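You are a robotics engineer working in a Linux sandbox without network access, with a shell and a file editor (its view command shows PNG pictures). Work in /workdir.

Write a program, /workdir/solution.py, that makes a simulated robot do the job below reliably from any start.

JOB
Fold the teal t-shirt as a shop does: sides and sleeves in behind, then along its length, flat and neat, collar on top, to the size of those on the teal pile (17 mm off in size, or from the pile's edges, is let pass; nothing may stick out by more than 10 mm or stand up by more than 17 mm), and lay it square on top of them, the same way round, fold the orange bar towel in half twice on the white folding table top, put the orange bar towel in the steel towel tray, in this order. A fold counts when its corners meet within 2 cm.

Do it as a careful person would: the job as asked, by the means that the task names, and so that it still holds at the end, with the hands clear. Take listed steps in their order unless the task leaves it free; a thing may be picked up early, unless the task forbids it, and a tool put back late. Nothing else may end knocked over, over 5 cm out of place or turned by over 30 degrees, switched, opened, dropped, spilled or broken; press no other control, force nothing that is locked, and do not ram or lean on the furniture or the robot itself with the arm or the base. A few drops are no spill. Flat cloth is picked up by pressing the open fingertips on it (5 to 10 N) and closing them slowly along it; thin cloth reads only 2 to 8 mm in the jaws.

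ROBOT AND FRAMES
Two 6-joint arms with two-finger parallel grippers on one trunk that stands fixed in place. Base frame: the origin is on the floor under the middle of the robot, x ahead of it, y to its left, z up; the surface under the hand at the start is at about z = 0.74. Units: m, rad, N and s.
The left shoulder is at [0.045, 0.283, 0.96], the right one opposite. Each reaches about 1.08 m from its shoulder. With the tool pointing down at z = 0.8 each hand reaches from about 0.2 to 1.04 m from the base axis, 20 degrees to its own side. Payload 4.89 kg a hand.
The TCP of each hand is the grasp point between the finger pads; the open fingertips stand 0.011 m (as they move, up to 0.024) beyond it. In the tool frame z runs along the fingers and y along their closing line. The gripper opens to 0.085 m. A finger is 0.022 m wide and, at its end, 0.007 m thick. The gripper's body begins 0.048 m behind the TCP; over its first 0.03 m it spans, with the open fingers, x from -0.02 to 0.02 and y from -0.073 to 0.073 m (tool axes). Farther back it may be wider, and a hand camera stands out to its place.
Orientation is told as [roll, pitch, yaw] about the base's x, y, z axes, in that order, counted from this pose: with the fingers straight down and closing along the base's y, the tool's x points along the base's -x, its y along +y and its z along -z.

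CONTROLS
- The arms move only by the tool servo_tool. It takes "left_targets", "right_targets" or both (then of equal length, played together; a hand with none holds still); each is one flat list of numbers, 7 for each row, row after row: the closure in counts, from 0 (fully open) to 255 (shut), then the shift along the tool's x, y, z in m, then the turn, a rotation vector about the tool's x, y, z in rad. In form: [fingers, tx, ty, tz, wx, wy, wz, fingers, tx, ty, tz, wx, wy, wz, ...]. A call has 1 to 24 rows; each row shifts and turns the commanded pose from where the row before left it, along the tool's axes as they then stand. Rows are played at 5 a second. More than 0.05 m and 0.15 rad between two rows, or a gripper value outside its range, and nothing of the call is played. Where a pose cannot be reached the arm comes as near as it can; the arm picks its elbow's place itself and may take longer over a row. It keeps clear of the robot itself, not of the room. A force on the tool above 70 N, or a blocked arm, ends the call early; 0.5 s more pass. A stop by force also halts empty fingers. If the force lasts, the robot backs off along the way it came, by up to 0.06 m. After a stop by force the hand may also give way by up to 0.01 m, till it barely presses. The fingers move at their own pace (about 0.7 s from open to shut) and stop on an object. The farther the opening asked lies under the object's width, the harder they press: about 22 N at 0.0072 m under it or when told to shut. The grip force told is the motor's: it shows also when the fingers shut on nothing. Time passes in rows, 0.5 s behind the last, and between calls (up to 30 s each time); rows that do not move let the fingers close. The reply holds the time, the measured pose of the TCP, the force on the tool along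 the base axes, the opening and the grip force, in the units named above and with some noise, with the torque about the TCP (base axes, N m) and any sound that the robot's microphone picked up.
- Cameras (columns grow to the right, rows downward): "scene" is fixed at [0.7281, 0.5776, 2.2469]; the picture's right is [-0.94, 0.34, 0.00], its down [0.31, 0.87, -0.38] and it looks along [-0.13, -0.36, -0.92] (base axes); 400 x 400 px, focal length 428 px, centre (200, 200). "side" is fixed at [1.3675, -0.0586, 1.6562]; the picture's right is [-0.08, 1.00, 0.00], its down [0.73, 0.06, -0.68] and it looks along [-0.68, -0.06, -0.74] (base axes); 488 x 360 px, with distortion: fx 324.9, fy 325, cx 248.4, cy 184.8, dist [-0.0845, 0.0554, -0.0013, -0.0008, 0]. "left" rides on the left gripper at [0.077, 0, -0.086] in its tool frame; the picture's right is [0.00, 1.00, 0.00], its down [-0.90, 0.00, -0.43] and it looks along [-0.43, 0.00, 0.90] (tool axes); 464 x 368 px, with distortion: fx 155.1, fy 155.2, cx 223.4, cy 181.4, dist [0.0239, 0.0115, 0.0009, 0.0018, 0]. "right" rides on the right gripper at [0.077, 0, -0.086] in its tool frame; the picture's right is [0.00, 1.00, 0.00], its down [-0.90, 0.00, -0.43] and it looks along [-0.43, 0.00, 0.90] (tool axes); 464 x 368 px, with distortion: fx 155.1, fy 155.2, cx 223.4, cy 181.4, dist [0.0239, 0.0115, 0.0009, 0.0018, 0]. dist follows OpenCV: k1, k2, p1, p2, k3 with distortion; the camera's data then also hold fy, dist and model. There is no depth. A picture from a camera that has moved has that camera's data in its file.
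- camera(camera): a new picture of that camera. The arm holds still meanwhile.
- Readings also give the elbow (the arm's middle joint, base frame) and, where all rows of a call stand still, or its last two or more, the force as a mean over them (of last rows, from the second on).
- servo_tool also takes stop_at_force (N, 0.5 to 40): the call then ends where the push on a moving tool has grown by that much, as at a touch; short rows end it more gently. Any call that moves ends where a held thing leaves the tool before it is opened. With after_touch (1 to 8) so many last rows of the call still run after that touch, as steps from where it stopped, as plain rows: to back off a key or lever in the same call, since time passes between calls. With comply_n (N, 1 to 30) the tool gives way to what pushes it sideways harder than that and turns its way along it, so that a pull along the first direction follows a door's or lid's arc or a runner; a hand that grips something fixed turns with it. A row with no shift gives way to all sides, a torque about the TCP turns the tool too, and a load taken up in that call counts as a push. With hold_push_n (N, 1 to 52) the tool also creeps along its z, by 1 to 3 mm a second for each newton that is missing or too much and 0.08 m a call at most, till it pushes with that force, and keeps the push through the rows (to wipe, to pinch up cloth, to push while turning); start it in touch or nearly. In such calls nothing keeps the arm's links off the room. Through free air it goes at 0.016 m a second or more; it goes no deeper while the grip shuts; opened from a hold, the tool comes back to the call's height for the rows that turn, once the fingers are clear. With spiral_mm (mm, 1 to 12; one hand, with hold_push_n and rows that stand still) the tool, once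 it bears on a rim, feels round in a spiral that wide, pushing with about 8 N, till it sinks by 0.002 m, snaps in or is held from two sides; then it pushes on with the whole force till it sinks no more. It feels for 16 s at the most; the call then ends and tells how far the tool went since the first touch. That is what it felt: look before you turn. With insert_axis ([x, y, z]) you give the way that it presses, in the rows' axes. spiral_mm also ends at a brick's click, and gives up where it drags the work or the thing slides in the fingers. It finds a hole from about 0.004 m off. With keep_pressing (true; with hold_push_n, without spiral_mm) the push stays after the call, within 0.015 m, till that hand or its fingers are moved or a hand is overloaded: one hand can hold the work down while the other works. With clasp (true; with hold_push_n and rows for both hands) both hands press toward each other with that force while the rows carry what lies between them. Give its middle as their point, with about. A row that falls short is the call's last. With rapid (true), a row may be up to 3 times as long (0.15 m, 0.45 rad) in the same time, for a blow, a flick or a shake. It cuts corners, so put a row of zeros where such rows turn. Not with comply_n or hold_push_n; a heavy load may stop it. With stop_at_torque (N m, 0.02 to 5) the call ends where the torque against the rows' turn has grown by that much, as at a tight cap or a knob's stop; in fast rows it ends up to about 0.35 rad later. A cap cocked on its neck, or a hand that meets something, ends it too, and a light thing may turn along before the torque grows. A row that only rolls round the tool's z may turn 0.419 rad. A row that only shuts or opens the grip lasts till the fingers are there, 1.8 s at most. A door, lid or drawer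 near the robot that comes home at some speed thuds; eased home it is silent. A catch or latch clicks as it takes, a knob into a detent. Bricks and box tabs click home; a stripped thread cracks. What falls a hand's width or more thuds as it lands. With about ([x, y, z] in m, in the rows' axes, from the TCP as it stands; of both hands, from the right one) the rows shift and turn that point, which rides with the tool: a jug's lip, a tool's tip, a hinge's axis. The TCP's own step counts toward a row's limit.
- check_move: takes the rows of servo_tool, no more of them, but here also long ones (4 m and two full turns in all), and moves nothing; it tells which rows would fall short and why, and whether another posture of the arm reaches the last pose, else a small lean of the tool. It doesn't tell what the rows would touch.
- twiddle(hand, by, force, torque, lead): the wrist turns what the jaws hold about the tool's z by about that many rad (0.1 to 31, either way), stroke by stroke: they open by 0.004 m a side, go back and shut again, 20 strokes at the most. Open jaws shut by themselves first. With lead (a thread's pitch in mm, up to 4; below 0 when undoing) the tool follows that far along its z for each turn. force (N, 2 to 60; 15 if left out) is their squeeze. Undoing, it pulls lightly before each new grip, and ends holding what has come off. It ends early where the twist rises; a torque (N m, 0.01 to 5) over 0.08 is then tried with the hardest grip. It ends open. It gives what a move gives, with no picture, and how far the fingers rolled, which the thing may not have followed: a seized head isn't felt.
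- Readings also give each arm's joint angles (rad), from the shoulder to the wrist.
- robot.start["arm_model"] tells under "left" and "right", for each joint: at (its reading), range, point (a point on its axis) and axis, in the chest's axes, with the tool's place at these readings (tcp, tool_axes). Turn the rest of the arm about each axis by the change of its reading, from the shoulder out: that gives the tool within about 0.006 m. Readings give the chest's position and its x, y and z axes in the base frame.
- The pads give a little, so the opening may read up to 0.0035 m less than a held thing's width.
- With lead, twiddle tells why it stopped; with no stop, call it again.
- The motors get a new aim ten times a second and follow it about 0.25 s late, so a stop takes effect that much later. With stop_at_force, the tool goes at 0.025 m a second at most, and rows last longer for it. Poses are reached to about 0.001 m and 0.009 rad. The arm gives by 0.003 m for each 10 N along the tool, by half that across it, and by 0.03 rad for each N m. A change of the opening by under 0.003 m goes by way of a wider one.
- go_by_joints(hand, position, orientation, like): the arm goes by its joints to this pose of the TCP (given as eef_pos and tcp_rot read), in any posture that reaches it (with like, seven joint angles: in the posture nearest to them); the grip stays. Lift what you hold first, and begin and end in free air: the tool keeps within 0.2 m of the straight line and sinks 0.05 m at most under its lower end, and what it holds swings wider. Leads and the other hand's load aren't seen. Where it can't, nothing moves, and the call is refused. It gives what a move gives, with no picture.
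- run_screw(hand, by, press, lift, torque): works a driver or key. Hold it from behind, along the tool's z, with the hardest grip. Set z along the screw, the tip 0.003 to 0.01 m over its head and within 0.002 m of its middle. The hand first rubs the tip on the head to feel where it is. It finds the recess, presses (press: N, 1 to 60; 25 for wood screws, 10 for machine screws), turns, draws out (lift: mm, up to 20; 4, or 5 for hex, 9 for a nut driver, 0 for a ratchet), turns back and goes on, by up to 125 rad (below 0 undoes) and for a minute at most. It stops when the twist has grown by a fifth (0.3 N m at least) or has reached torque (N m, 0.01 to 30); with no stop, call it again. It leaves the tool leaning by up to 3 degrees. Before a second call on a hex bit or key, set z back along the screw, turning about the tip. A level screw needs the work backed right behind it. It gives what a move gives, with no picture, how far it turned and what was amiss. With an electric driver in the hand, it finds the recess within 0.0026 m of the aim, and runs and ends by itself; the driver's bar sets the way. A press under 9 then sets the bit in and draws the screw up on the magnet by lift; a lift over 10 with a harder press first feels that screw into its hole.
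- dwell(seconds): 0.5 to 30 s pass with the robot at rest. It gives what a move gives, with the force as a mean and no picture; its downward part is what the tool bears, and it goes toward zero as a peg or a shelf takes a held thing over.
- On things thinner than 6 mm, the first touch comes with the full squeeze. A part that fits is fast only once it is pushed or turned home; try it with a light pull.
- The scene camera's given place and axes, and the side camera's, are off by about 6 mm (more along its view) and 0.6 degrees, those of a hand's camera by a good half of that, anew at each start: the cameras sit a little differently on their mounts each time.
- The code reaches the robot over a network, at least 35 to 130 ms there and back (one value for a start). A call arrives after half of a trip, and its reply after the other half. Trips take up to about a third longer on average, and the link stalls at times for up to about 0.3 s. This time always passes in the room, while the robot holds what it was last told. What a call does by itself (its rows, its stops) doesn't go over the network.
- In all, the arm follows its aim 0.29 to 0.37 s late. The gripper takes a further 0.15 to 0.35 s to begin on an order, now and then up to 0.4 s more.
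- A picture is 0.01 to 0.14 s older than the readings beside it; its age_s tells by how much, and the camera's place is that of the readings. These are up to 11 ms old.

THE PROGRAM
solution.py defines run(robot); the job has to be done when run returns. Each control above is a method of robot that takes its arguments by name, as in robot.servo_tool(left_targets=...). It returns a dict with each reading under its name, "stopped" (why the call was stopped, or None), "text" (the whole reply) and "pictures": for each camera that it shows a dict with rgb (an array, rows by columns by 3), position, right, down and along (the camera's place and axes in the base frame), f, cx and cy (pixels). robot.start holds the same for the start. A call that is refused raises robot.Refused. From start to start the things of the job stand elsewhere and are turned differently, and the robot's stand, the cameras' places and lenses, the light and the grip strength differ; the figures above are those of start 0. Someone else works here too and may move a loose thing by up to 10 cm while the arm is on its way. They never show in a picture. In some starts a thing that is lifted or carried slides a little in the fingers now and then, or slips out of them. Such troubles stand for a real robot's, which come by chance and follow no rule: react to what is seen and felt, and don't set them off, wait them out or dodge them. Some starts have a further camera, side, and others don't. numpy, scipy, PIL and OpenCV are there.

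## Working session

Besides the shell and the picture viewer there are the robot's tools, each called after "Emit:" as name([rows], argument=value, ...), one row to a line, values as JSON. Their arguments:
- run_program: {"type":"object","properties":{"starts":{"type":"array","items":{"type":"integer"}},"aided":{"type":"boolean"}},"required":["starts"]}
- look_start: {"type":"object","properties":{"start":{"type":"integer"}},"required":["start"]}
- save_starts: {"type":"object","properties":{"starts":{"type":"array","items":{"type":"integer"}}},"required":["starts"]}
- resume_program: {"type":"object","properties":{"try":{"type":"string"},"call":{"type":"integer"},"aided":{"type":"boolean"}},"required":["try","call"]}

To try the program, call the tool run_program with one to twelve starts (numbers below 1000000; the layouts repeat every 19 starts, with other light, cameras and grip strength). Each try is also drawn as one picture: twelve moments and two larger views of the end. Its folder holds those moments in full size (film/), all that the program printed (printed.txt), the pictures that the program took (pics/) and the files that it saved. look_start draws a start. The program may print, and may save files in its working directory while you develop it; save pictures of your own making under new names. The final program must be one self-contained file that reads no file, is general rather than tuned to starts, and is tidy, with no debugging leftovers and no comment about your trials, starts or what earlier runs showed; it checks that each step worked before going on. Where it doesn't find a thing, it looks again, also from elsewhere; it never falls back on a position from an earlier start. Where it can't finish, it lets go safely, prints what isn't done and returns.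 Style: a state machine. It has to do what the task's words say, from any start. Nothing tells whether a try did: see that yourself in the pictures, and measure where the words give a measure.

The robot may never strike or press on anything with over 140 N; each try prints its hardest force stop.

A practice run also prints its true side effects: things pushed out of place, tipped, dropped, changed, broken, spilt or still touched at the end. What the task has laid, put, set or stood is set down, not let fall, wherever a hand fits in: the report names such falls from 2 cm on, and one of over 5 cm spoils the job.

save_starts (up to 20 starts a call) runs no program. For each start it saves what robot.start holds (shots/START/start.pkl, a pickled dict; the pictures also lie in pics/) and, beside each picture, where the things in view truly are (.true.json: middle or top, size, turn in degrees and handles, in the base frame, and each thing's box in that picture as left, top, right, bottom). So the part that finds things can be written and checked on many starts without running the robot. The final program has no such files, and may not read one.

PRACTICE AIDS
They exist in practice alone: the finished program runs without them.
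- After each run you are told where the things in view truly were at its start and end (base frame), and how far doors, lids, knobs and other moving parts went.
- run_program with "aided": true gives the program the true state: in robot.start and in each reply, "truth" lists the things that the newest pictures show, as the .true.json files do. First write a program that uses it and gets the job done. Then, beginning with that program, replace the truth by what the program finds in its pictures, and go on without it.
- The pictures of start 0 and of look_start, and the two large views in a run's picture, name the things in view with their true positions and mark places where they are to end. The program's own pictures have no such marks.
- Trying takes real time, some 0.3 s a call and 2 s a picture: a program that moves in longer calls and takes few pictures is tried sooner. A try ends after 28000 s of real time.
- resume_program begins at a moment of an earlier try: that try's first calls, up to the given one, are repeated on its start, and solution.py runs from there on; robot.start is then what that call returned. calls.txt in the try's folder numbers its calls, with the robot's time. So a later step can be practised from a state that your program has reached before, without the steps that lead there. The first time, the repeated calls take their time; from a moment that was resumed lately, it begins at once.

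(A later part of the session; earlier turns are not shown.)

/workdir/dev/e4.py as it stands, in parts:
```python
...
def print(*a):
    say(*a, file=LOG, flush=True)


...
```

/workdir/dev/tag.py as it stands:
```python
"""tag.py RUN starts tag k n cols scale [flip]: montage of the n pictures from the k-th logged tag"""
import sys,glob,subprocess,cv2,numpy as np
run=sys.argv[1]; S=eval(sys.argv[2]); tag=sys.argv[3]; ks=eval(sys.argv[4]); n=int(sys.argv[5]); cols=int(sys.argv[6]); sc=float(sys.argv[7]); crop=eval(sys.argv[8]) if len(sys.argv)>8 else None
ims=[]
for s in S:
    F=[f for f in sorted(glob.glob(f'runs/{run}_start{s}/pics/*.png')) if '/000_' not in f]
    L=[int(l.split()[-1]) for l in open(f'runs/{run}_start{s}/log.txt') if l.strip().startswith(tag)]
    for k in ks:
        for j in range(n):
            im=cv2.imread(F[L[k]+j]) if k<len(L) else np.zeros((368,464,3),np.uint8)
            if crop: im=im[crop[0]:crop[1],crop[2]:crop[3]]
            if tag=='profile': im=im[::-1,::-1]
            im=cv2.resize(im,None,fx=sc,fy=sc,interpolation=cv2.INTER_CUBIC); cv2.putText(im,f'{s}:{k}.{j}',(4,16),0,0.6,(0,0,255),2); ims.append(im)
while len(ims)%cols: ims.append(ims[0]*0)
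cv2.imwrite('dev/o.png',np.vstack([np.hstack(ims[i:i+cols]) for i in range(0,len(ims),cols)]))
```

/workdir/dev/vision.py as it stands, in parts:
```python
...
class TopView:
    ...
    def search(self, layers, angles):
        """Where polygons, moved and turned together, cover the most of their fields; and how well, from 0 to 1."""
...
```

View /workdir/dev/o0.png

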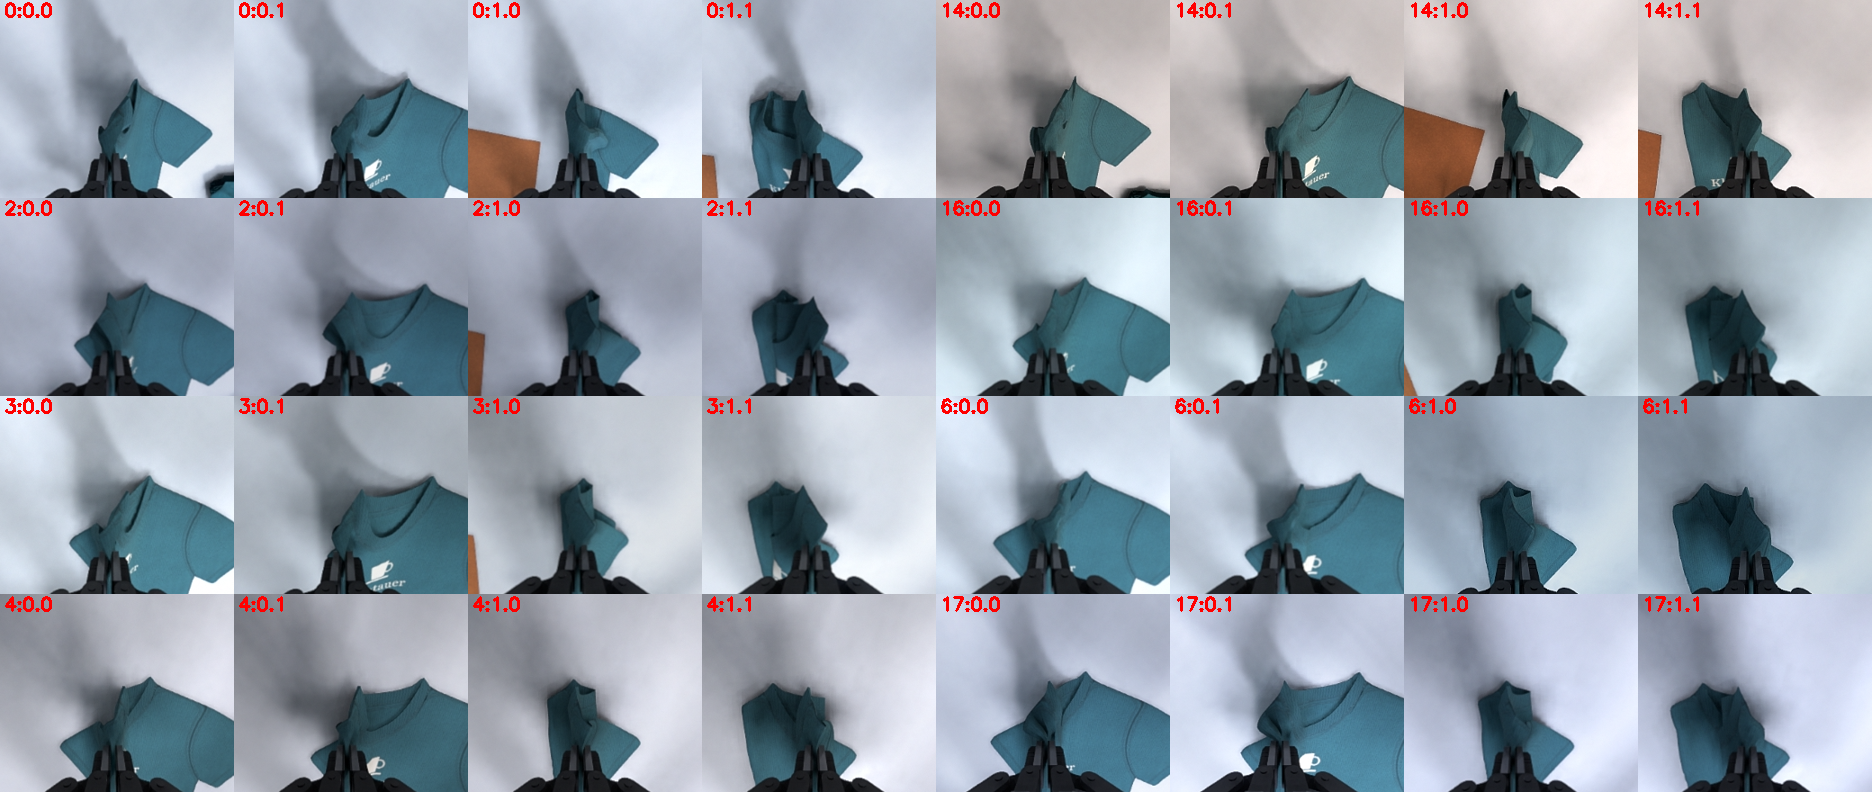

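View /workdir/dev/o.png

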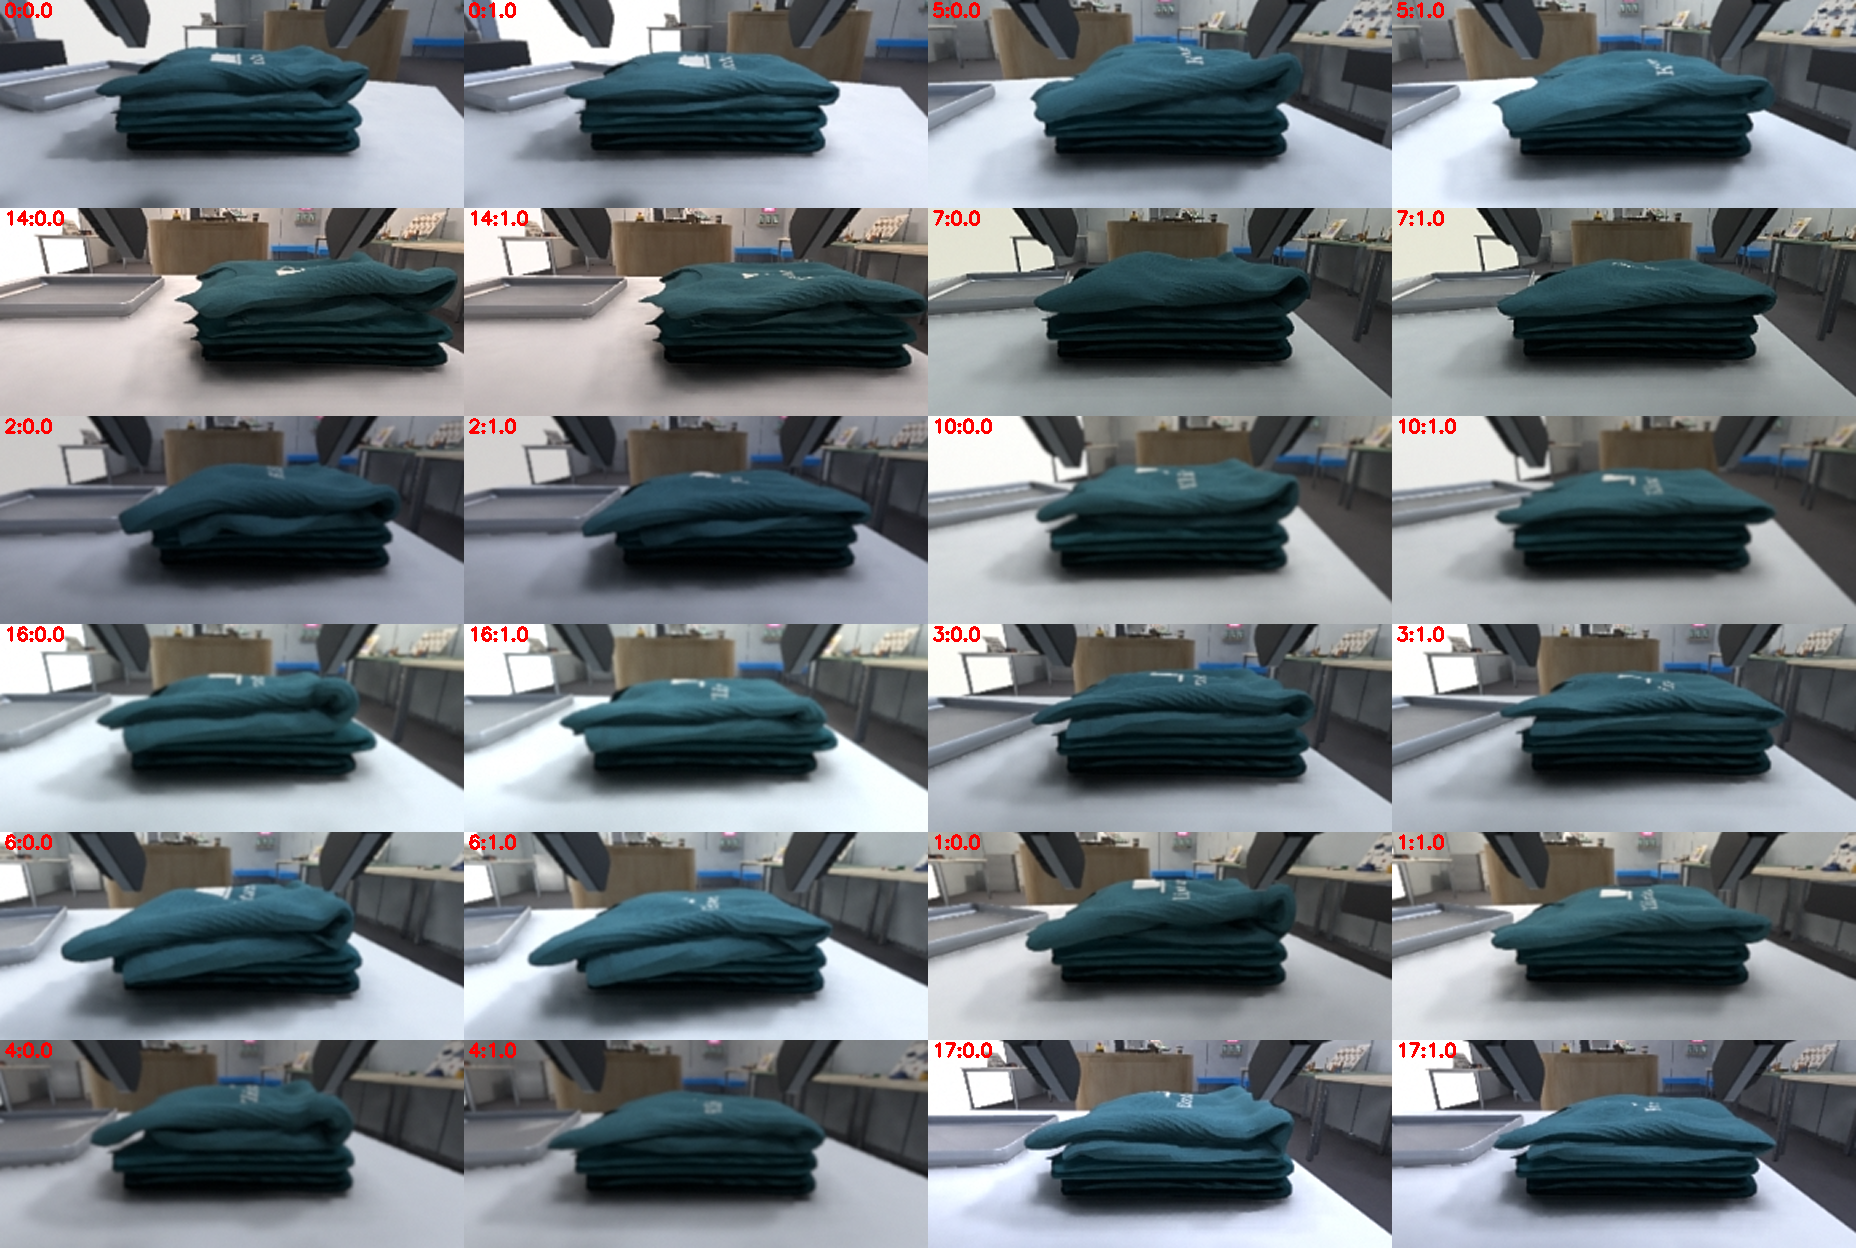

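```bash
cd /workdir; cat > dev/cs.py <<'E'
import sys,re,numpy as np
run=sys.argv[1]
for s in eval(sys.argv[2]):
    L=open(f'runs/{run}_start{s}/log.txt').read().split('\n')
    P=[l for l in L if 'TRUTH folded' in l and '0.771]' in l]; 
    if not P: continue
    m=re.search(r'\[(.*?)\] (\S+)',P[-1]); c=np.array(eval(m[1]))[:2]; a=np.radians(float(m[2])+90); R=np.array([[np.cos(a),np.sin(a)],[-np.sin(a),np.cos(a)]])
    T=[l for l in L if 'TRUTH teal' in l]; t=T[-1]; C=np.array(eval(re.search(r'(\[\[.*\]\])',t)[1])); q=(C[:,:2]-c)@R.T*1000
    top=q[q[:,0]>0]; bot=q[q[:,0]<0]
    st=[l for l in L if l.strip().startswith('stack')]
    strip=[l for l in L if l.strip().startswith('fit')][2]
    print(s,'collar',top[np.argsort(top[:,1])].round().astype(int).tolist(),'w %.0f'%np.ptp(top[:,1]),'fold',bot[np.argsort(bot[:,1])].round().astype(int).tolist(),'w %.0f'%np.ptp(bot[:,1]),t.split()[-1],st[-1].strip(),strip.split('extent')[1])
E
python dev/cs.py 011 "[0, 5, 14, 7, 2, 10, 16, 3, 6, 1, 4, 17]"; python dev/cs.py 010 "[0,2,3,5,6,7,9,10,13,14,16,18]"; grep -n "one" dev/e4.py | head; python dev/vw.py 011 "[0, 5, 14, 7, 2, 10, 16, 3, 6, 1, 4, 17]" FOLD_SECOND_SIDE:0 6; grep -h "real=" runs/011_start0/log.txt | sed 's/|.*//' | tr '\n' ';'; grep -h "real=" runs/010_start2/log.txt | sed 's/|.*//' | tr '\n' ';'
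```

```text
0 collar [[105, -100], [95, 88]] w 188 fold [[-108, -79], [-108, 82]] w 160 0.809 stack [-0.114 -0.102] [0.121 0.094]  [-0.003 -0.09 ] [0.45  0.094]
5 collar [[93, -108], [85, 100]] w 207 fold [[-111, -82], [-108, 87]] w 170 0.812 stack [-0.117 -0.104] [0.114 0.101]  [-0.005 -0.093] [0.448 0.093]
14 collar [[98, -102], [87, 99]] w 200 fold [[-110, -87], [-104, 80]] w 167 0.813 stack [-0.119 -0.111] [0.116 0.105]  [-0.001 -0.093] [0.443 0.094]
7 collar [[98, -113], [99, 86]] w 198 fold [[-98, -89], [-108, 86]] w 175 0.814 stack [-0.114 -0.108] [0.118 0.094]  [-0.001 -0.093] [0.444 0.093]
2 collar [[112, -104], [105, 104]] w 208 fold [[-98, -81], [-104, 87]] w 169 0.812 stack [-0.105 -0.101] [0.122 0.1  ]  [-0.005 -0.091] [0.45  0.093]
10 collar [[100, -100], [104, 79]] w 179 fold [[-116, -84], [-115, 87]] w 171 0.81 stack [-0.117 -0.099] [0.12  0.089]  [-0.005 -0.09 ] [0.449 0.091]
16 collar [[127, -87], [121, 96]] w 183 fold [[-82, -80], [-85, 91]] w 171 0.812 stack [-0.12  -0.101] [0.106 0.095]  [-0.002 -0.092] [0.442 0.094]
3 collar [[88, -118], [98, 93]] w 211 fold [[-113, -89], [-106, 85]] w 174 0.811 stack [-0.117 -0.121] [0.121 0.099]  [ 0.001 -0.091] [0.441 0.092]
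6 collar [[104, -105], [106, 109]] w 213 fold [[-98, -87], [-99, 90]] w 178 0.812 stack [-0.108 -0.104] [0.124 0.11 ]  [-0.001 -0.091] [0.444 0.091]
1 collar [[98, -102], [98, 101]] w 203 fold [[-115, -80], [-113, 85]] w 165 0.811 stack [-0.113 -0.101] [0.118 0.095]  [ 0.016 -0.09 ] [0.444 0.095]
4 collar [[104, -100], [106, 88]] w 188 fold [[-116, -81], [-100, 89]] w 169 0.812 stack [-0.116 -0.101] [0.122 0.09 ]  [-0.003 -0.091] [0.445 0.092]
17 collar [[103, -106], [105, 83]] w 189 fold [[-118, -86], [-104, 93]] w 179 0.812 stack [-0.115 -0.108] [0.124 0.096]  [-0.001 -0.095] [0.445 0.093]
0 collar [[79, -105], [78, 109]] w 214 fold [[-116, -86], [-114, 88]] w 174 0.812 stack [-0.121 -0.115] [0.114 0.108]  [-0.007 -0.098] [0.447 0.097]
2 collar [[92, -109], [93, 101]] w 209 fold [[-109, -90], [-109, 87]] w 176 0.81 stack [-0.115 -0.111] [0.118 0.098]  [-0.006 -0.096] [0.448 0.096]
3 collar [[98, -94], [87, 101]] w 194 fold [[-114, -90], [-122, 86]] w 176 0.821 stack [-0.122 -0.099] [0.121 0.103]  [-0.001 -0.1  ] [0.439 0.096]
5 collar [[76, -111], [70, 103]] w 214 fold [[-121, -89], [-120, 89]] w 178 0.81 stack [-0.124 -0.115] [0.1 0.1]  [-0.004 -0.1  ] [0.446 0.097]
6 collar [[95, -100], [99, 81]] w 180 fold [[-119, -85], [-120, 83]] w 169 0.811 stack [-0.117 -0.103] [0.116 0.096]  [-0.008 -0.1  ] [0.45  0.097]
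7 collar [[87, -90], [79, 96]] w 186 fold [[-114, -91], [-128, 85]] w 176 0.816 stack [-0.129 -0.112] [0.103 0.099]  [-0.004 -0.095] [0.443 0.095]
9 collar [[87, -93], [77, 93]] w 186 fold [[-121, -88], [-118, 87]] w 175 0.81 stack [-0.122 -0.096] [0.105 0.099]  [-0.001 -0.097] [0.44  0.094]
10 collar [[76, -98], [67, 105]] w 203 fold [[-126, -82], [-130, 90]] w 172 0.815 stack [-0.126 -0.104] [0.104 0.098]  [-0.005 -0.099] [0.448 0.098]
13 collar [[85, -95], [72, 101]] w 196 fold [[-120, -89], [-125, 86]] w 175 0.81 stack [-0.128 -0.1  ] [0.106 0.105]  [-0.002 -0.1  ] [0.442 0.099]
14 collar [[86, -94], [69, 104]] w 197 fold [[-119, -82], [-114, 85]] w 167 0.812 stack [-0.125 -0.106] [0.108 0.103]  [-0.003 -0.095] [0.445 0.094]
16 collar [[90, -102], [81, 108]] w 210 fold [[-115, -80], [-105, 94]] w 174 0.811 stack [-0.123 -0.107] [0.104 0.099]  [ 0.    -0.101] [0.439 0.099]
18 collar [[95, -84], [78, 100]] w 185 fold [[-113, -85], [-113, 82]] w 167 0.814 stack [-0.117 -0.1  ] [0.111 0.099]  [-0.007 -0.102] [0.449 0.097]
88:def fold_under(A, pts, o, paths, opening, V, yaws=None, least=0.0024):
91:    best = None
97:        if best is None or score < best[0]: best = (score, dict(zip(hs, pts)), goals)
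201:    if V.get("one"):
   gathered t=36.7 real=111  ;   shut t=50.2 real=410  ;   carried t=52.3 real=458  ;   carried t=53.9 real=490  ;   carried t=56.3 real=541  ;   gathered t=88.7 real=715  ;   shut t=103.2 real=1065  ;   carried t=105.8 real=1121  ;   carried t=107.4 real=1154  ;   carried t=109.8 real=1206  ;   gathered t=154.3 real=1420  ;   shut t=172.8 real=2280  ;   carried t=177.8 real=2435  ;   carried t=181.3 real=2566  ;   carried t=188.5 real=2759  ;   patted t=225.0 real=2996  ;   patted t=235.3 real=3086  ;   patted t=245.5 real=3152  ;   gathered t=41.5 real=172  ;   shut t=55.7 real=533  ;   carried t=60.0 real=649  ;   gathered t=91.2 real=786  ;   shut t=103.7 real=1029  ;   carried t=108.5 real=1143  ;   gathered t=155.8 real=1350  ;   shut t=161.5 real=1569  ;   carried t=167.4 real=1791  ;   carried t=171.1 real=1938  ;   carried t=177.0 real=2085  ;   patted t=204.1 real=2294  ;   patted t=212.5 real=2382  ;   patted t=224.5 real=2524  ;   patted t=235.1 real=2630  ;   force t=237.5 real=2654  ;   gathered t=295.6 real=2739  ;   shut t=301.3 real=2755  ;   carried t=304.4 real=2765  ;   gathered t=333.8 real=2805  ;   shut t=336.1 real=2813  ;   carried t=337.5 real=2822  ;   shut t=340.1 real=2843  ;   carried t=344.2 real=2874  ;   gathered t=380.1 real=2919  ;   shut t=381.6 real=2925  ;   carried t=384.1 real=2937  ;   carried t=387.5 real=2948  ;   carried t=391.0 real=2965  ;
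```

View /workdir/dev/o.png

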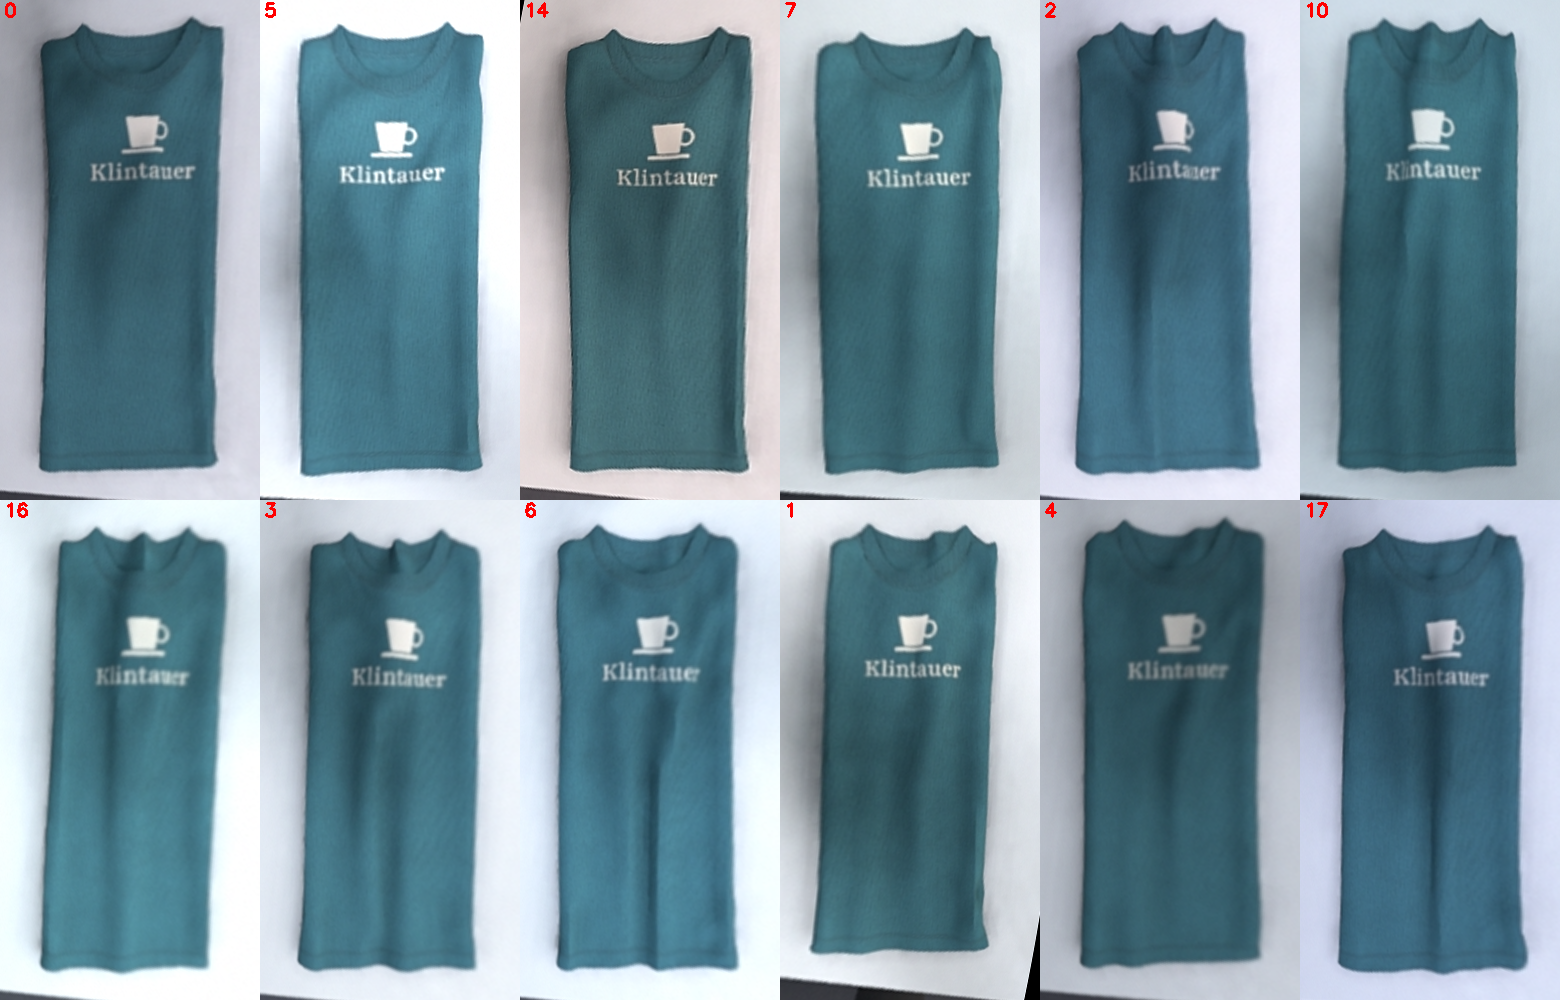

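```bash
cd /workdir; sed -n 160,235p dev/e4.py; sed -n 40,62p runs/011_start0/calls.txt | tr '\n' ';'; for s in 0 1 2 4 6 7 8 9 10 12 13 14; do echo $s $(head -1 runs/006_start$s/log.txt) $(ls runs/006_start$s/pics | grep side.png); done
```

```text
    A.picture("side")
    if V.get("pat"):
        for a, b in ((0.095, 0.055), (0.095, -0.055)):
            q = pile + a * f + b * w2; y = closing_yaw(w2)
            A.go({ph: [pose(q, 0.87, y, 0.04), pose(q, 0.82, y, 0.04)]})
            A.go({ph: [pose(q, 0.789, y, 0.04)]}, step=0.01); show(A, "pat", [ph])
            A.go({ph: [pose(q, 0.87, y, 0.04)]}, step=0.03)
        A.go({ph: [pose(pile + (0.04, 0), 0.97, 0, OPEN)]}); A.picture(ph); truth(A, "teal t-shirt")
    A.park()


def box_of(points, length, width, angles):
    fit = best_fit(points, box_shape(length, width), angles)
    ends = [fit.edge(0, k * length / 2, (-0.4 * width, 0.4 * width)) for k in (1, -1)]
    sides = [fit.edge(1, k * width / 2, (-0.4 * length, 0.4 * length)) for k in (1, -1)]
    print("   box", np.round(fit.origin, 4), "ang %.1f err %.4f %.4f" % (np.degrees(fit.angle), fit.error, fit.worst), "size %.4f %.4f" % (ends[0](0) - ends[1](0), sides[0](0) - sides[1](0)))
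    return fit


def towel_job(A, T, V):
    tray = np.array(T["towel tray"]["top"][:2]); ta = np.radians(T["towel tray"]["yaw"])
    ph = "left" if tray[1] > 0 else "right"; oh = other(ph)
    A.park()
    A.go({ph: [pose(tray + (0.04, 0), 0.95, 0, OPEN)]}); A.picture(ph)
    fit = box_of(survey(A, oh, np.array(T["orange bar towel"]["centre"][:2]), "orange", 0.741, 0.38), 0.336, 0.258, [0])
    sg = SIDE[ph]
    shift = np.array([np.clip(0.66 - fit.origin[0], -0.08, 0.08), -0.08 * sg - fit.origin[1]])
    q = fit.origin + unit(shift) * 0.105; y = closing_yaw(leftward(shift))
    A.go({oh: [pose(q, 0.87, y, OPEN), pose(q, TABLE + 0.01, y, OPEN)]})
    A.go({oh: [A.changed(oh, -0.017 * UP)]}, step=0.011)
    A.play({oh: [A.at[oh]] * 6}, hold_push_n=4); show(A, "pressed", [oh])
    A.go({oh: [A.changed(oh, np.append(shift, 0))]}, step=0.025, hold_push_n=4); show(A, "slid", [oh])
    A.go({oh: [A.changed(oh, 0.1 * UP)]})
    fit = box_of(survey(A, oh, fit.origin + shift, "orange", 0.741, 0.38), 0.336, 0.258, [fit.angle])
    o = sg * fit.across
    op = V.get("top", 0.05); end = V.get("tend", 0.03)
    path = [(0, 0.08), (-0.06, 0.145), (0.06, 0.04), (0.09, end)]
    fold_under(A, [fit.point(k * 0.13, 0) for k in (-1, 1)], o, [path, path], op, V, least=0.0012)
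    fit = box_of(survey(A, oh, fit.origin + 0.035 * o, "orange", 0.744, 0.28), 0.336, 0.129, [fit.angle])
    o = fit.along
    path = [(0, 0.1), (-0.07, 0.185), (0.08, 0.04), (0.11, end)]
    if V.get("one"):
        A.park()
        y = closing_yaw(o, -sg * np.pi / 2)
        pinch(A, {ph: (fit.origin, y)}, op, V)
        A.go({ph: [pose(fit.origin + d * o, TABLE + z, y, 0) for d, z in path]}, step=0.033); show(A, "laid")
        release(A, [ph], 0.02, 0.01 * o)
    else:
        fold_under(A, [fit.point(0, k * 0.045) for k in (-1, 1)], o, [path, path], op, V, {h: closing_yaw(o, -SIDE[h] * np.pi / 2) for h in HANDS})
    fit = box_of(survey(A, ph, fit.origin + 0.035 * o, "orange", 0.747, 0.25), 0.168, 0.129, [fit.angle])
    q = fit.point(0.084 - V.get("inset", 0.025), 0)
    y = closing_yaw(fit.across if V.get("cross") else fit.along, 0 if V.get("cross") else -sg * np.pi / 2)
    pinch(A, {ph: (q, y)}, V.get("cop", 0.045), V, TABLE + 0.005, 0.004)
    turn = wrap(ta - fit.angle, np.pi)
    if abs(y + turn) > 2.3: turn -= np.pi * np.sign(turn)
    d = direction(fit.angle + turn)
    A.go({ph: [pose(q - 0.07 * o, TABLE + 0.1, y, 0), pose(q - 0.13 * o, TABLE + 0.21, y, 0)]}, step=0.033); show(A, "up", [ph])
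    A.picture("side")
    A.go({ph: [pose(tray - 0.085 * d, TABLE + 0.21, y + turn, 0)]}, step=0.033)
    A.go({ph: [pose(tray - 0.085 * d, TABLE + 0.17, y + turn, 0), pose(tray + 0.035 * d, TABLE + 0.04, y + turn, 0), pose(tray + 0.055 * d, TABLE + 0.03, y + turn, 0)]}, step=0.025); show(A, "laid", [ph])
    release(A, [ph], 0.025, 0.0 * d)
    survey(A, ph, tray, "orange", 0.75, 0.25)
    A.park()


def run(robot):
    A = Arms(robot)
    T = things(robot)
    V = VARIANTS[robot.start["left_eef_pos"][0]]
    print(V)
    for job in (shirt_job, towel_job):
        try:
            job(A, T, V)
        except Trouble as e:
            show(A, "TROUBLE %s" % e)
            say("TROUBLE", job.__name__, e)
40 107.4 s servo_tool;41 107.5 s camera;42 109.8 s servo_tool;43 111.9 s servo_tool;44 113.6 s servo_tool;45 116.8 s servo_tool;46 119.9 s servo_tool;47 119.9 s camera;48 125.5 s servo_tool;49 125.5 s camera;50 129.0 s servo_tool;51 132.3 s servo_tool;52 132.3 s camera;53 137.8 s servo_tool;54 137.8 s camera;55 142.5 s servo_tool;56 148.2 s servo_tool;57 149.5 s servo_tool;58 154.3 s servo_tool;59 160.0 s servo_tool;60 166.8 s servo_tool;61 172.8 s servo_tool;62 177.8 s servo_tool;0 {'W': 'A', 'close': 'steps', 'again': 1, 'half': 0.06, 'one': 1} 000_side.png 060_side.png 076_side.png 133_side.png
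1 {'W': 'C', 'close': 'timed', 'again': 1, 'half': 0.05, 'push': 5, 'one': 1, 'cross': 1} 000_side.png 059_side.png 070_side.png 138_side.png
2 {'W': 'A', 'close': 'timed14', 'half': 0.055, 'push': 9, 'op3': 0.06, 'one': 1, 'tend': 0.04, 'end3': 0.042} 000_side.png 058_side.png 073_side.png 138_side.png
4 {'W': 'B', 'close': 'fast', 'half': 0.06, 'push': 5, 'op3': 0.042, 'one': 1, 'cop': 0.06, 'inset': 0.035} 000_side.png 056_side.png 068_side.png 124_side.png
6 {'W': 'C', 'close': 'timed14', 'half': 0.06, 'op': 0.034, 'inset': 0.035, 'end3': 0.028} 000_side.png 056_side.png 072_side.png 132_side.png
7 {'W': 'B', 'close': 'timed14', 'half': 0.05, 'top': 0.04, 'pat': 1} 000_side.png 057_side.png 069_side.png 136_side.png
8 {'W': 'B', 'close': 'steps14', 'half': 0.055, 'push': 9, 'tend': 0.024} 000_side.png 057_side.png 072_side.png 101_side.png 105_side.png
9 {'W': 'A', 'close': 'timed14', 'half': 0.055, 'push': 5, 'pat': 1, 'cross': 1, 'cop': 0.06} 000_side.png 056_side.png 072_side.png 136_side.png
10 {'W': 'A', 'close': 'fast', 'half': 0.06, 'op': 0.034, 'one': 1, 'top': 0.04, 'pat': 1, 'inset': 0.015} 000_side.png 057_side.png 070_side.png 145_side.png
12 {'W': 'A', 'close': 'steps14', 'half': 0.05, 'one': 1, 'cross': 1, 'inset': 0.015} 000_side.png 056_side.png 072_side.png 131_side.png
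13 {'W': 'B', 'close': 'timed', 'again': 2, 'half': 0.06, 'pat': 1, 'cross': 1} 000_side.png 059_side.png 074_side.png 145_side.png
14 {'W': 'C', 'close': 'fast', 'half': 0.055, 'one': 1, 'top': 0.06} 000_side.png 057_side.png 073_side.png 128_side.png
```

```bash
cd /workdir; python - <<'E'
import sys,glob; sys.path.insert(0,'dev')
from tmpl import *
ims=[]
for s in [0,1,2,4,6,7,8,9,10,12,13,14]:
    f=sorted(glob.glob(f'runs/006_start{s}/pics/*side.png'))[1]; im=cv2.imread(f).astype(float)
    m=((im[...,1]-im[...,2])/(im[...,1]+im[...,2]+20)>0.2).astype(np.uint8)
    n,lab,st,c=cv2.connectedComponentsWithStats(m); k=1+np.argmax(st[1:,4]); x,y=c[k].astype(int)
    p=np.pad(im,((80,80),(80,80),(0,0)))[y+80-60:y+80+60,x+80-60:x+80+60]
    p=cv2.resize((255*(p/255)**0.7).astype(np.uint8),None,fx=3.6,fy=3.6,interpolation=cv2.INTER_CUBIC); cv2.putText(p,str(s),(4,20),0,0.7,(0,0,255),2); ims.append(p)
cv2.imwrite('dev/o.png',np.vstack([np.hstack(ims[i:i+4]) for i in range(0,12,4)]))
E
sed -n 125,160p dev/e4.py
```

```text
    side = [(0, Ws[0] / 2), (0.425, Ws[1] / 2)]
    fit = Fit(survey(A, ph, fit.point(0.22, 0), "teal", 0.75, 0.3), shirt_shape(side, side), fit.angle)
    e1, e2 = (fit.edge(1, k * sg * 0.0945, (0.03, 0.4)) for k in (1, -1))
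    print("   strip", np.round(fit.origin, 4), "ang %.1f err %.4f %.4f" % (np.degrees(fit.angle), fit.error, fit.worst), "e1", np.round(e1([0.03, 0.4]), 4), "e2", np.round(e2([0.03, 0.4]), 4))
    A.park()
    half = V.get("half", 0.06)
    op = V.get("op3", 0.05)
    w = fit.across * np.sign(fit.across[1])
    mid = fit.point(0.216, 0)
    yaws = {h: closing_yaw(fit.along, -SIDE[h] * np.pi / 2) for h in HANDS}
    spots = {h: mid + half * SIDE[h] * w for h in HANDS}
    turn = wrap(heading(-f) - fit.angle)
    w2 = turning(turn) @ w
    reach = 0.1145 - V.get("short", 0.025)
    diag = unit(reach * f + half * w2 * SIDE[ph])
    top = 0.782
    endz = top + V.get("end3", 0.035)
    grips = {h: pile + reach * f + half * SIDE[h] * w2 for h in HANDS}
    for delta in np.arange(0, 0.25, 0.01):
        P = {h: pose(grips[h] - delta * diag, endz, yaws[h] + turn, 0) for h in HANDS}
        if Plan(P, {h: [P[h]] * 4 for h in HANDS}, most_lean=V.get("ml", 0.7)).shortfall() < 0.002: break
    print("   delta", delta, "turn %.1f" % np.degrees(turn))
    pinch(A, {h: (spots[h], yaws[h]) for h in HANDS}, op, V, TABLE + 0.006, 0.0045)
    A.go({h: [pose(spots[h], TABLE + 0.29, yaws[h], 0)] for h in HANDS}, step=0.033); show(A, "up")
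    A.go({h: [pose(grips[h] - delta * diag - 0.225 * f, top + 0.25, yaws[h] + turn, 0)] for h in HANDS}, step=0.033); show(A, "over")
    A.picture("side")
    A.go({h: [pose(grips[h] - delta * diag - 0.02 * f, endz + 0.005, yaws[h] + turn, 0), pose(grips[h] - delta * diag, endz, yaws[h] + turn, 0)] for h in HANDS}, step=0.025, most_lean=0.75); show(A, "laid")
    if delta:
        release(A, [oh], 0.025, 0.0 * f)
        A.go({oh: [A.changed(oh, (-0.1, -0.15 * SIDE[ph], 0.03))]})
        A.go({ph: [pose(grips[ph], endz, yaws[ph] + turn, 0)]}, step=0.015); show(A, "dragged", [ph])
        release(A, [ph], 0.025, 0.01 * f)
    else:
        release(A, HANDS, 0.025, 0.01 * f)
    survey(A, ph, pile, "teal", 0.8, 0.28)
    A.picture("side")
```

View /workdir/dev/o.png

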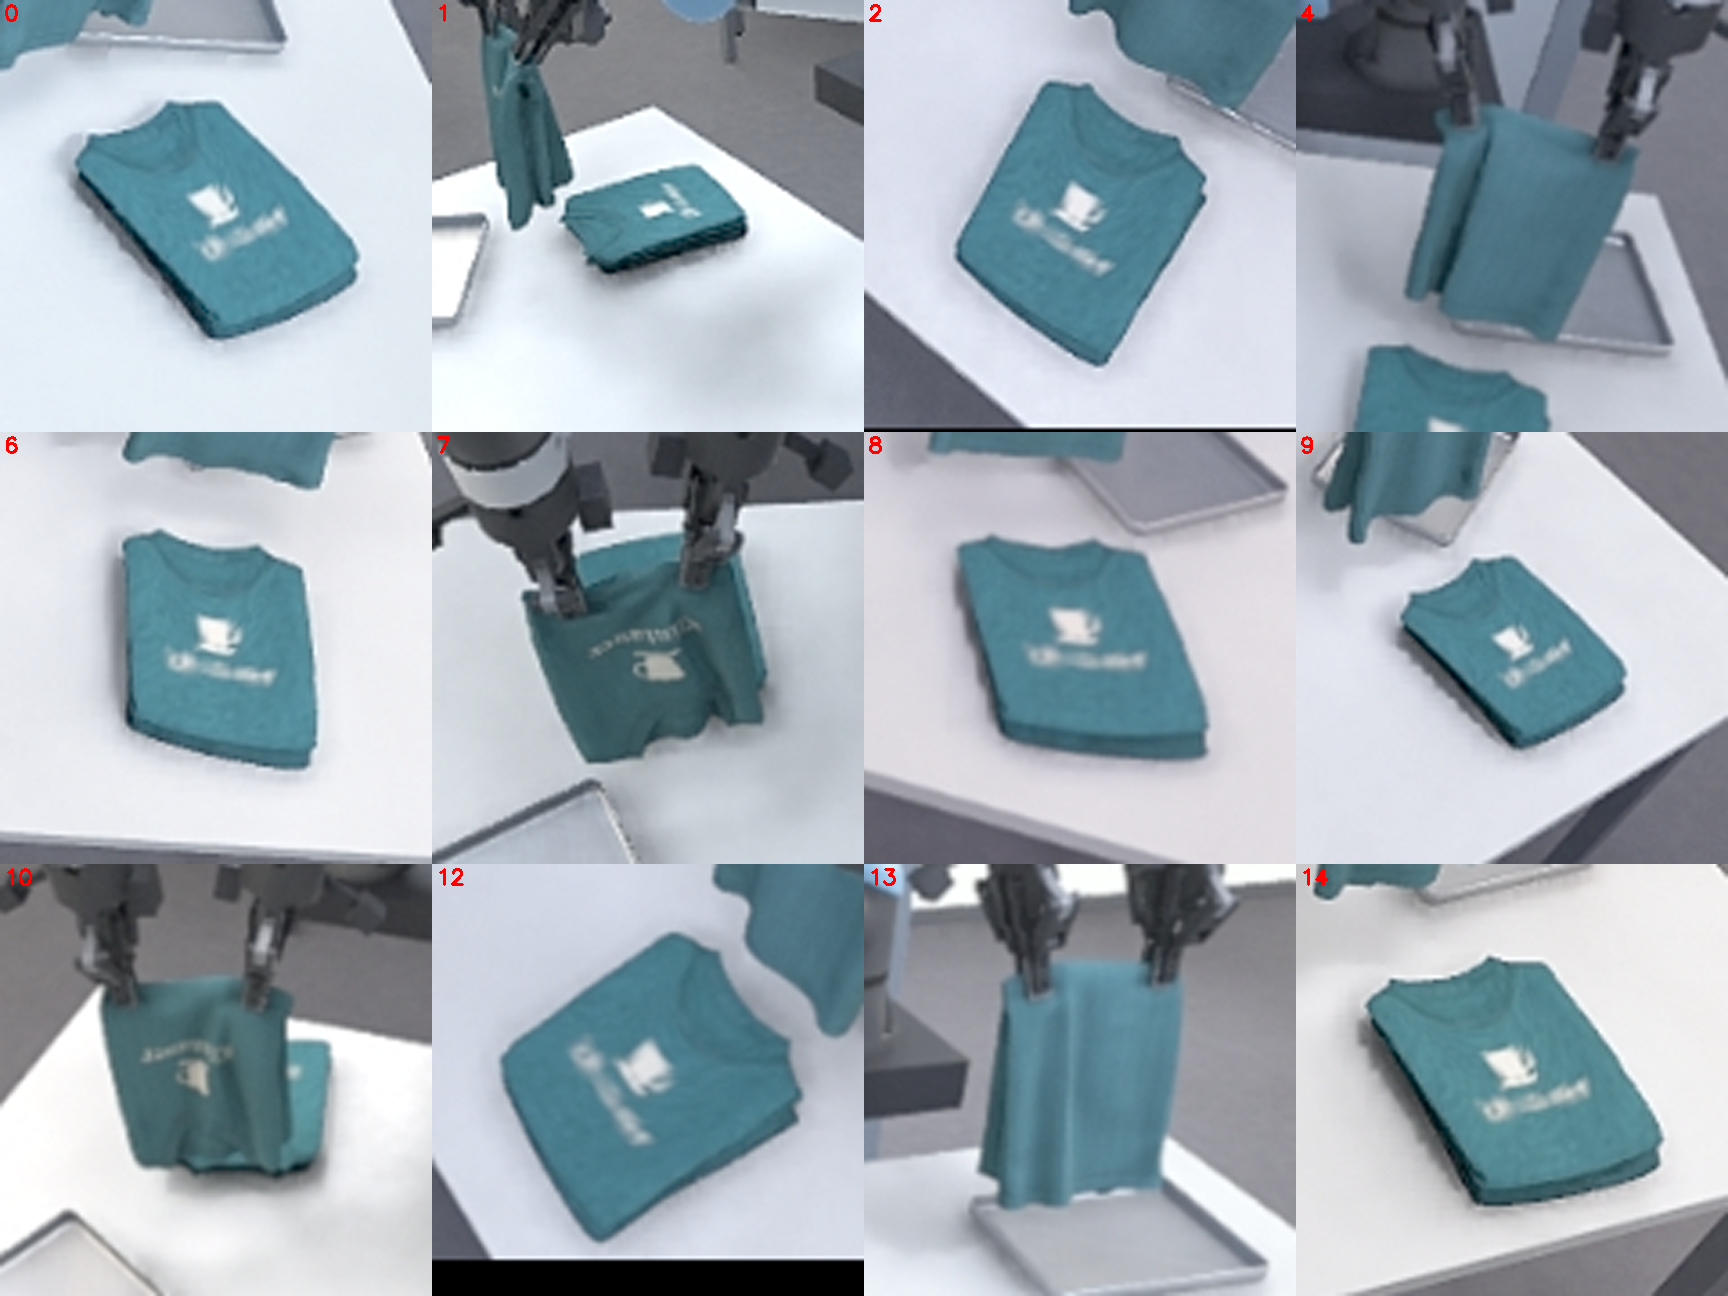

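```bash
cd /workdir; python - <<'E'
import re,numpy as np
for run,S in (('010',[0,2,3,5,6,7,9,10,13,14,16,18]),('011',[0, 5, 14, 7, 2, 10, 16, 3, 6, 1, 4, 17])):
  for s in S:
    t=open(f'runs/{run}_start{s}/log.txt').read(); t=t[t.index('STACK_SHIRT'):]
    st=re.search(r'stack \[(.*?)\] \[(.*?)\]',t); lo,hi=(np.array(x.split(),float) for x in st.groups())
    t=t[:t.index('NEATEN')]; out=[]; ws=''
    for l in t.split('\n'):
        if l.strip().startswith(('shut','carried')):
            P={m[1]:np.array(eval(m[2])) for m in re.finditer(r'\| (\w) (\[.*?\])',l)}
            if l.strip().startswith('shut'): ws=re.findall(r' w(\S+)',l); out=[]
            if len(P)==2:
                near='r' if s in(1,5,7,10) else 'l'; far='l' if near=='r' else 'r'; d=P[near][:2]-P[far][:2]; D=np.linalg.norm(d); d/=D
                out.append('n%+.2f f%+.2f d%.0f'%(P[near][4:6]@d,P[far][4:6]@d,D*1000)); last=P[near]
            elif l.strip().startswith('carried'): out.append('drag %.0f'%(1000*np.linalg.norm(list(P.values())[0][:2]-last[:2])))
    print(run,'%2d'%s,'right %.0f left %.0f W %.0f'%(-lo[1]*1000,hi[1]*1000,(hi[1]-lo[1])*1000),ws,' | '.join(out))
E
python dev/tag.py 010 "[0,2,3,5,6,7,9,10,13,14,16,18]" overpics "[0]" 2 8 1.6 "(90,240,150,295)"
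```

```text
010  0 right 115 left 108 W 223 ['5.9', '7.0'] n+0.05 f-0.05 d110 | n+0.04 f-0.05 d110 | n-0.00 f-0.25 d112 | drag 81
010  2 right 112 left 97 W 209 ['7.2', '6.7'] n+0.05 f-0.04 d111 | n+0.02 f-0.11 d110 | n-0.00 f-0.42 d112 | drag 29
010  3 right 99 left 103 W 202 ['6.2', '7.0'] n+0.05 f-0.05 d106 | n+0.01 f-0.18 d107 | n+0.00 f-0.49 d110 | drag 70
010  5 right 117 left 100 W 217 ['7.4', '7.0'] n+0.05 f-0.04 d111 | n+0.01 f-0.48 d114 | n+0.05 f-0.05 d113
010  6 right 103 left 96 W 199 ['7.1', '7.0'] n+0.05 f-0.04 d107 | n+0.01 f-0.31 d103 | n-0.00 f-0.56 d107 | drag 42
010  7 right 112 left 99 W 211 ['7.0', '6.1'] n+0.05 f-0.05 d113 | n+0.01 f-0.38 d115 | n+0.03 f-0.05 d116
010  9 right 97 left 99 W 196 ['7.2', '7.1'] n+0.04 f-0.04 d109 | n+0.01 f-0.21 d108 | n+0.00 f-0.51 d109 | drag 72
010 10 right 104 left 98 W 202 ['7.5', '7.1'] n+0.04 f-0.04 d108 | n+0.00 f-0.31 d110 | n+0.04 f-0.05 d109
010 13 right 98 left 105 W 203 ['7.1', '7.3'] n+0.05 f-0.04 d110 | n-0.00 f-0.29 d107 | n-0.00 f-0.53 d110 | drag 113
010 14 right 104 left 103 W 207 ['7.0', '6.9'] n+0.05 f-0.05 d106 | n+0.02 f-0.13 d106 | n+0.00 f-0.42 d109 | drag 60
010 16 right 108 left 98 W 206 ['6.0', '7.1'] n+0.04 f-0.04 d111 | n+0.01 f-0.26 d111 | n+0.00 f-0.53 d111 | drag 112
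010 18 right 98 left 97 W 195 ['7.5', '8.2'] n+0.05 f-0.05 d108 | n+0.03 f-0.06 d106 | n+0.00 f-0.30 d109 | drag 39
011  0 right 102 left 93 W 195 ['6.2', '6.3'] n+0.20 f-0.20 d75 | n+0.21 f-0.20 d72 | n+0.05 f-0.30 d73 | drag 81
011  5 right 102 left 99 W 201 ['6.9', '5.7'] n+0.21 f-0.20 d75 | n-0.03 f-0.55 d75 | n+0.22 f-0.18 d75
011 14 right 113 left 104 W 217 ['6.6', '6.5'] n+0.21 f-0.20 d74 | n+0.18 f-0.22 d75 | n+0.01 f-0.43 d76 | drag 70
011  7 right 108 left 98 W 206 ['7.4', '6.9'] n+0.05 f-0.05 d109 | n+0.00 f-0.37 d107 | n+0.04 f-0.05 d111
011  2 right 101 left 103 W 204 ['6.9', '7.1'] n+0.05 f-0.05 d110 | n+0.01 f-0.10 d107 | n+0.00 f-0.39 d110 | drag 31
011 10 right 98 left 91 W 189 ['7.1', '6.9'] n+0.04 f-0.04 d106 | n+0.00 f-0.32 d108 | n+0.04 f-0.06 d108
011 16 right 99 left 96 W 195 ['6.8', '6.7'] n+0.20 f-0.20 d75 | n+0.09 f-0.32 d75 | n+0.00 f-0.60 d74 | drag 119
011  3 right 118 left 99 W 217 ['7.2', '5.8'] n+0.20 f-0.20 d72 | n+0.15 f-0.25 d73 | n+0.00 f-0.49 d76 | drag 81
011  6 right 104 left 110 W 214 ['6.2', '6.3'] n+0.05 f-0.05 d111 | n+0.01 f-0.30 d107 | n-0.00 f-0.56 d111 | drag 39
011  1 right 101 left 94 W 195 ['7.5', '6.4'] n+0.05 f-0.04 d107 | n+0.00 f-0.38 d108 | n+0.04 f-0.05 d108
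011  4 right 100 left 93 W 193 ['7.4', '7.3'] n+0.20 f-0.20 d74 | n+0.03 f-0.41 d75 | n-0.00 f-0.60 d74 | drag 20
011 17 right 106 left 97 W 203 ['7.3', '6.0'] n+0.20 f-0.20 d75 | n+0.18 f-0.22 d75 | n+0.01 f-0.43 d78 | drag 39
```

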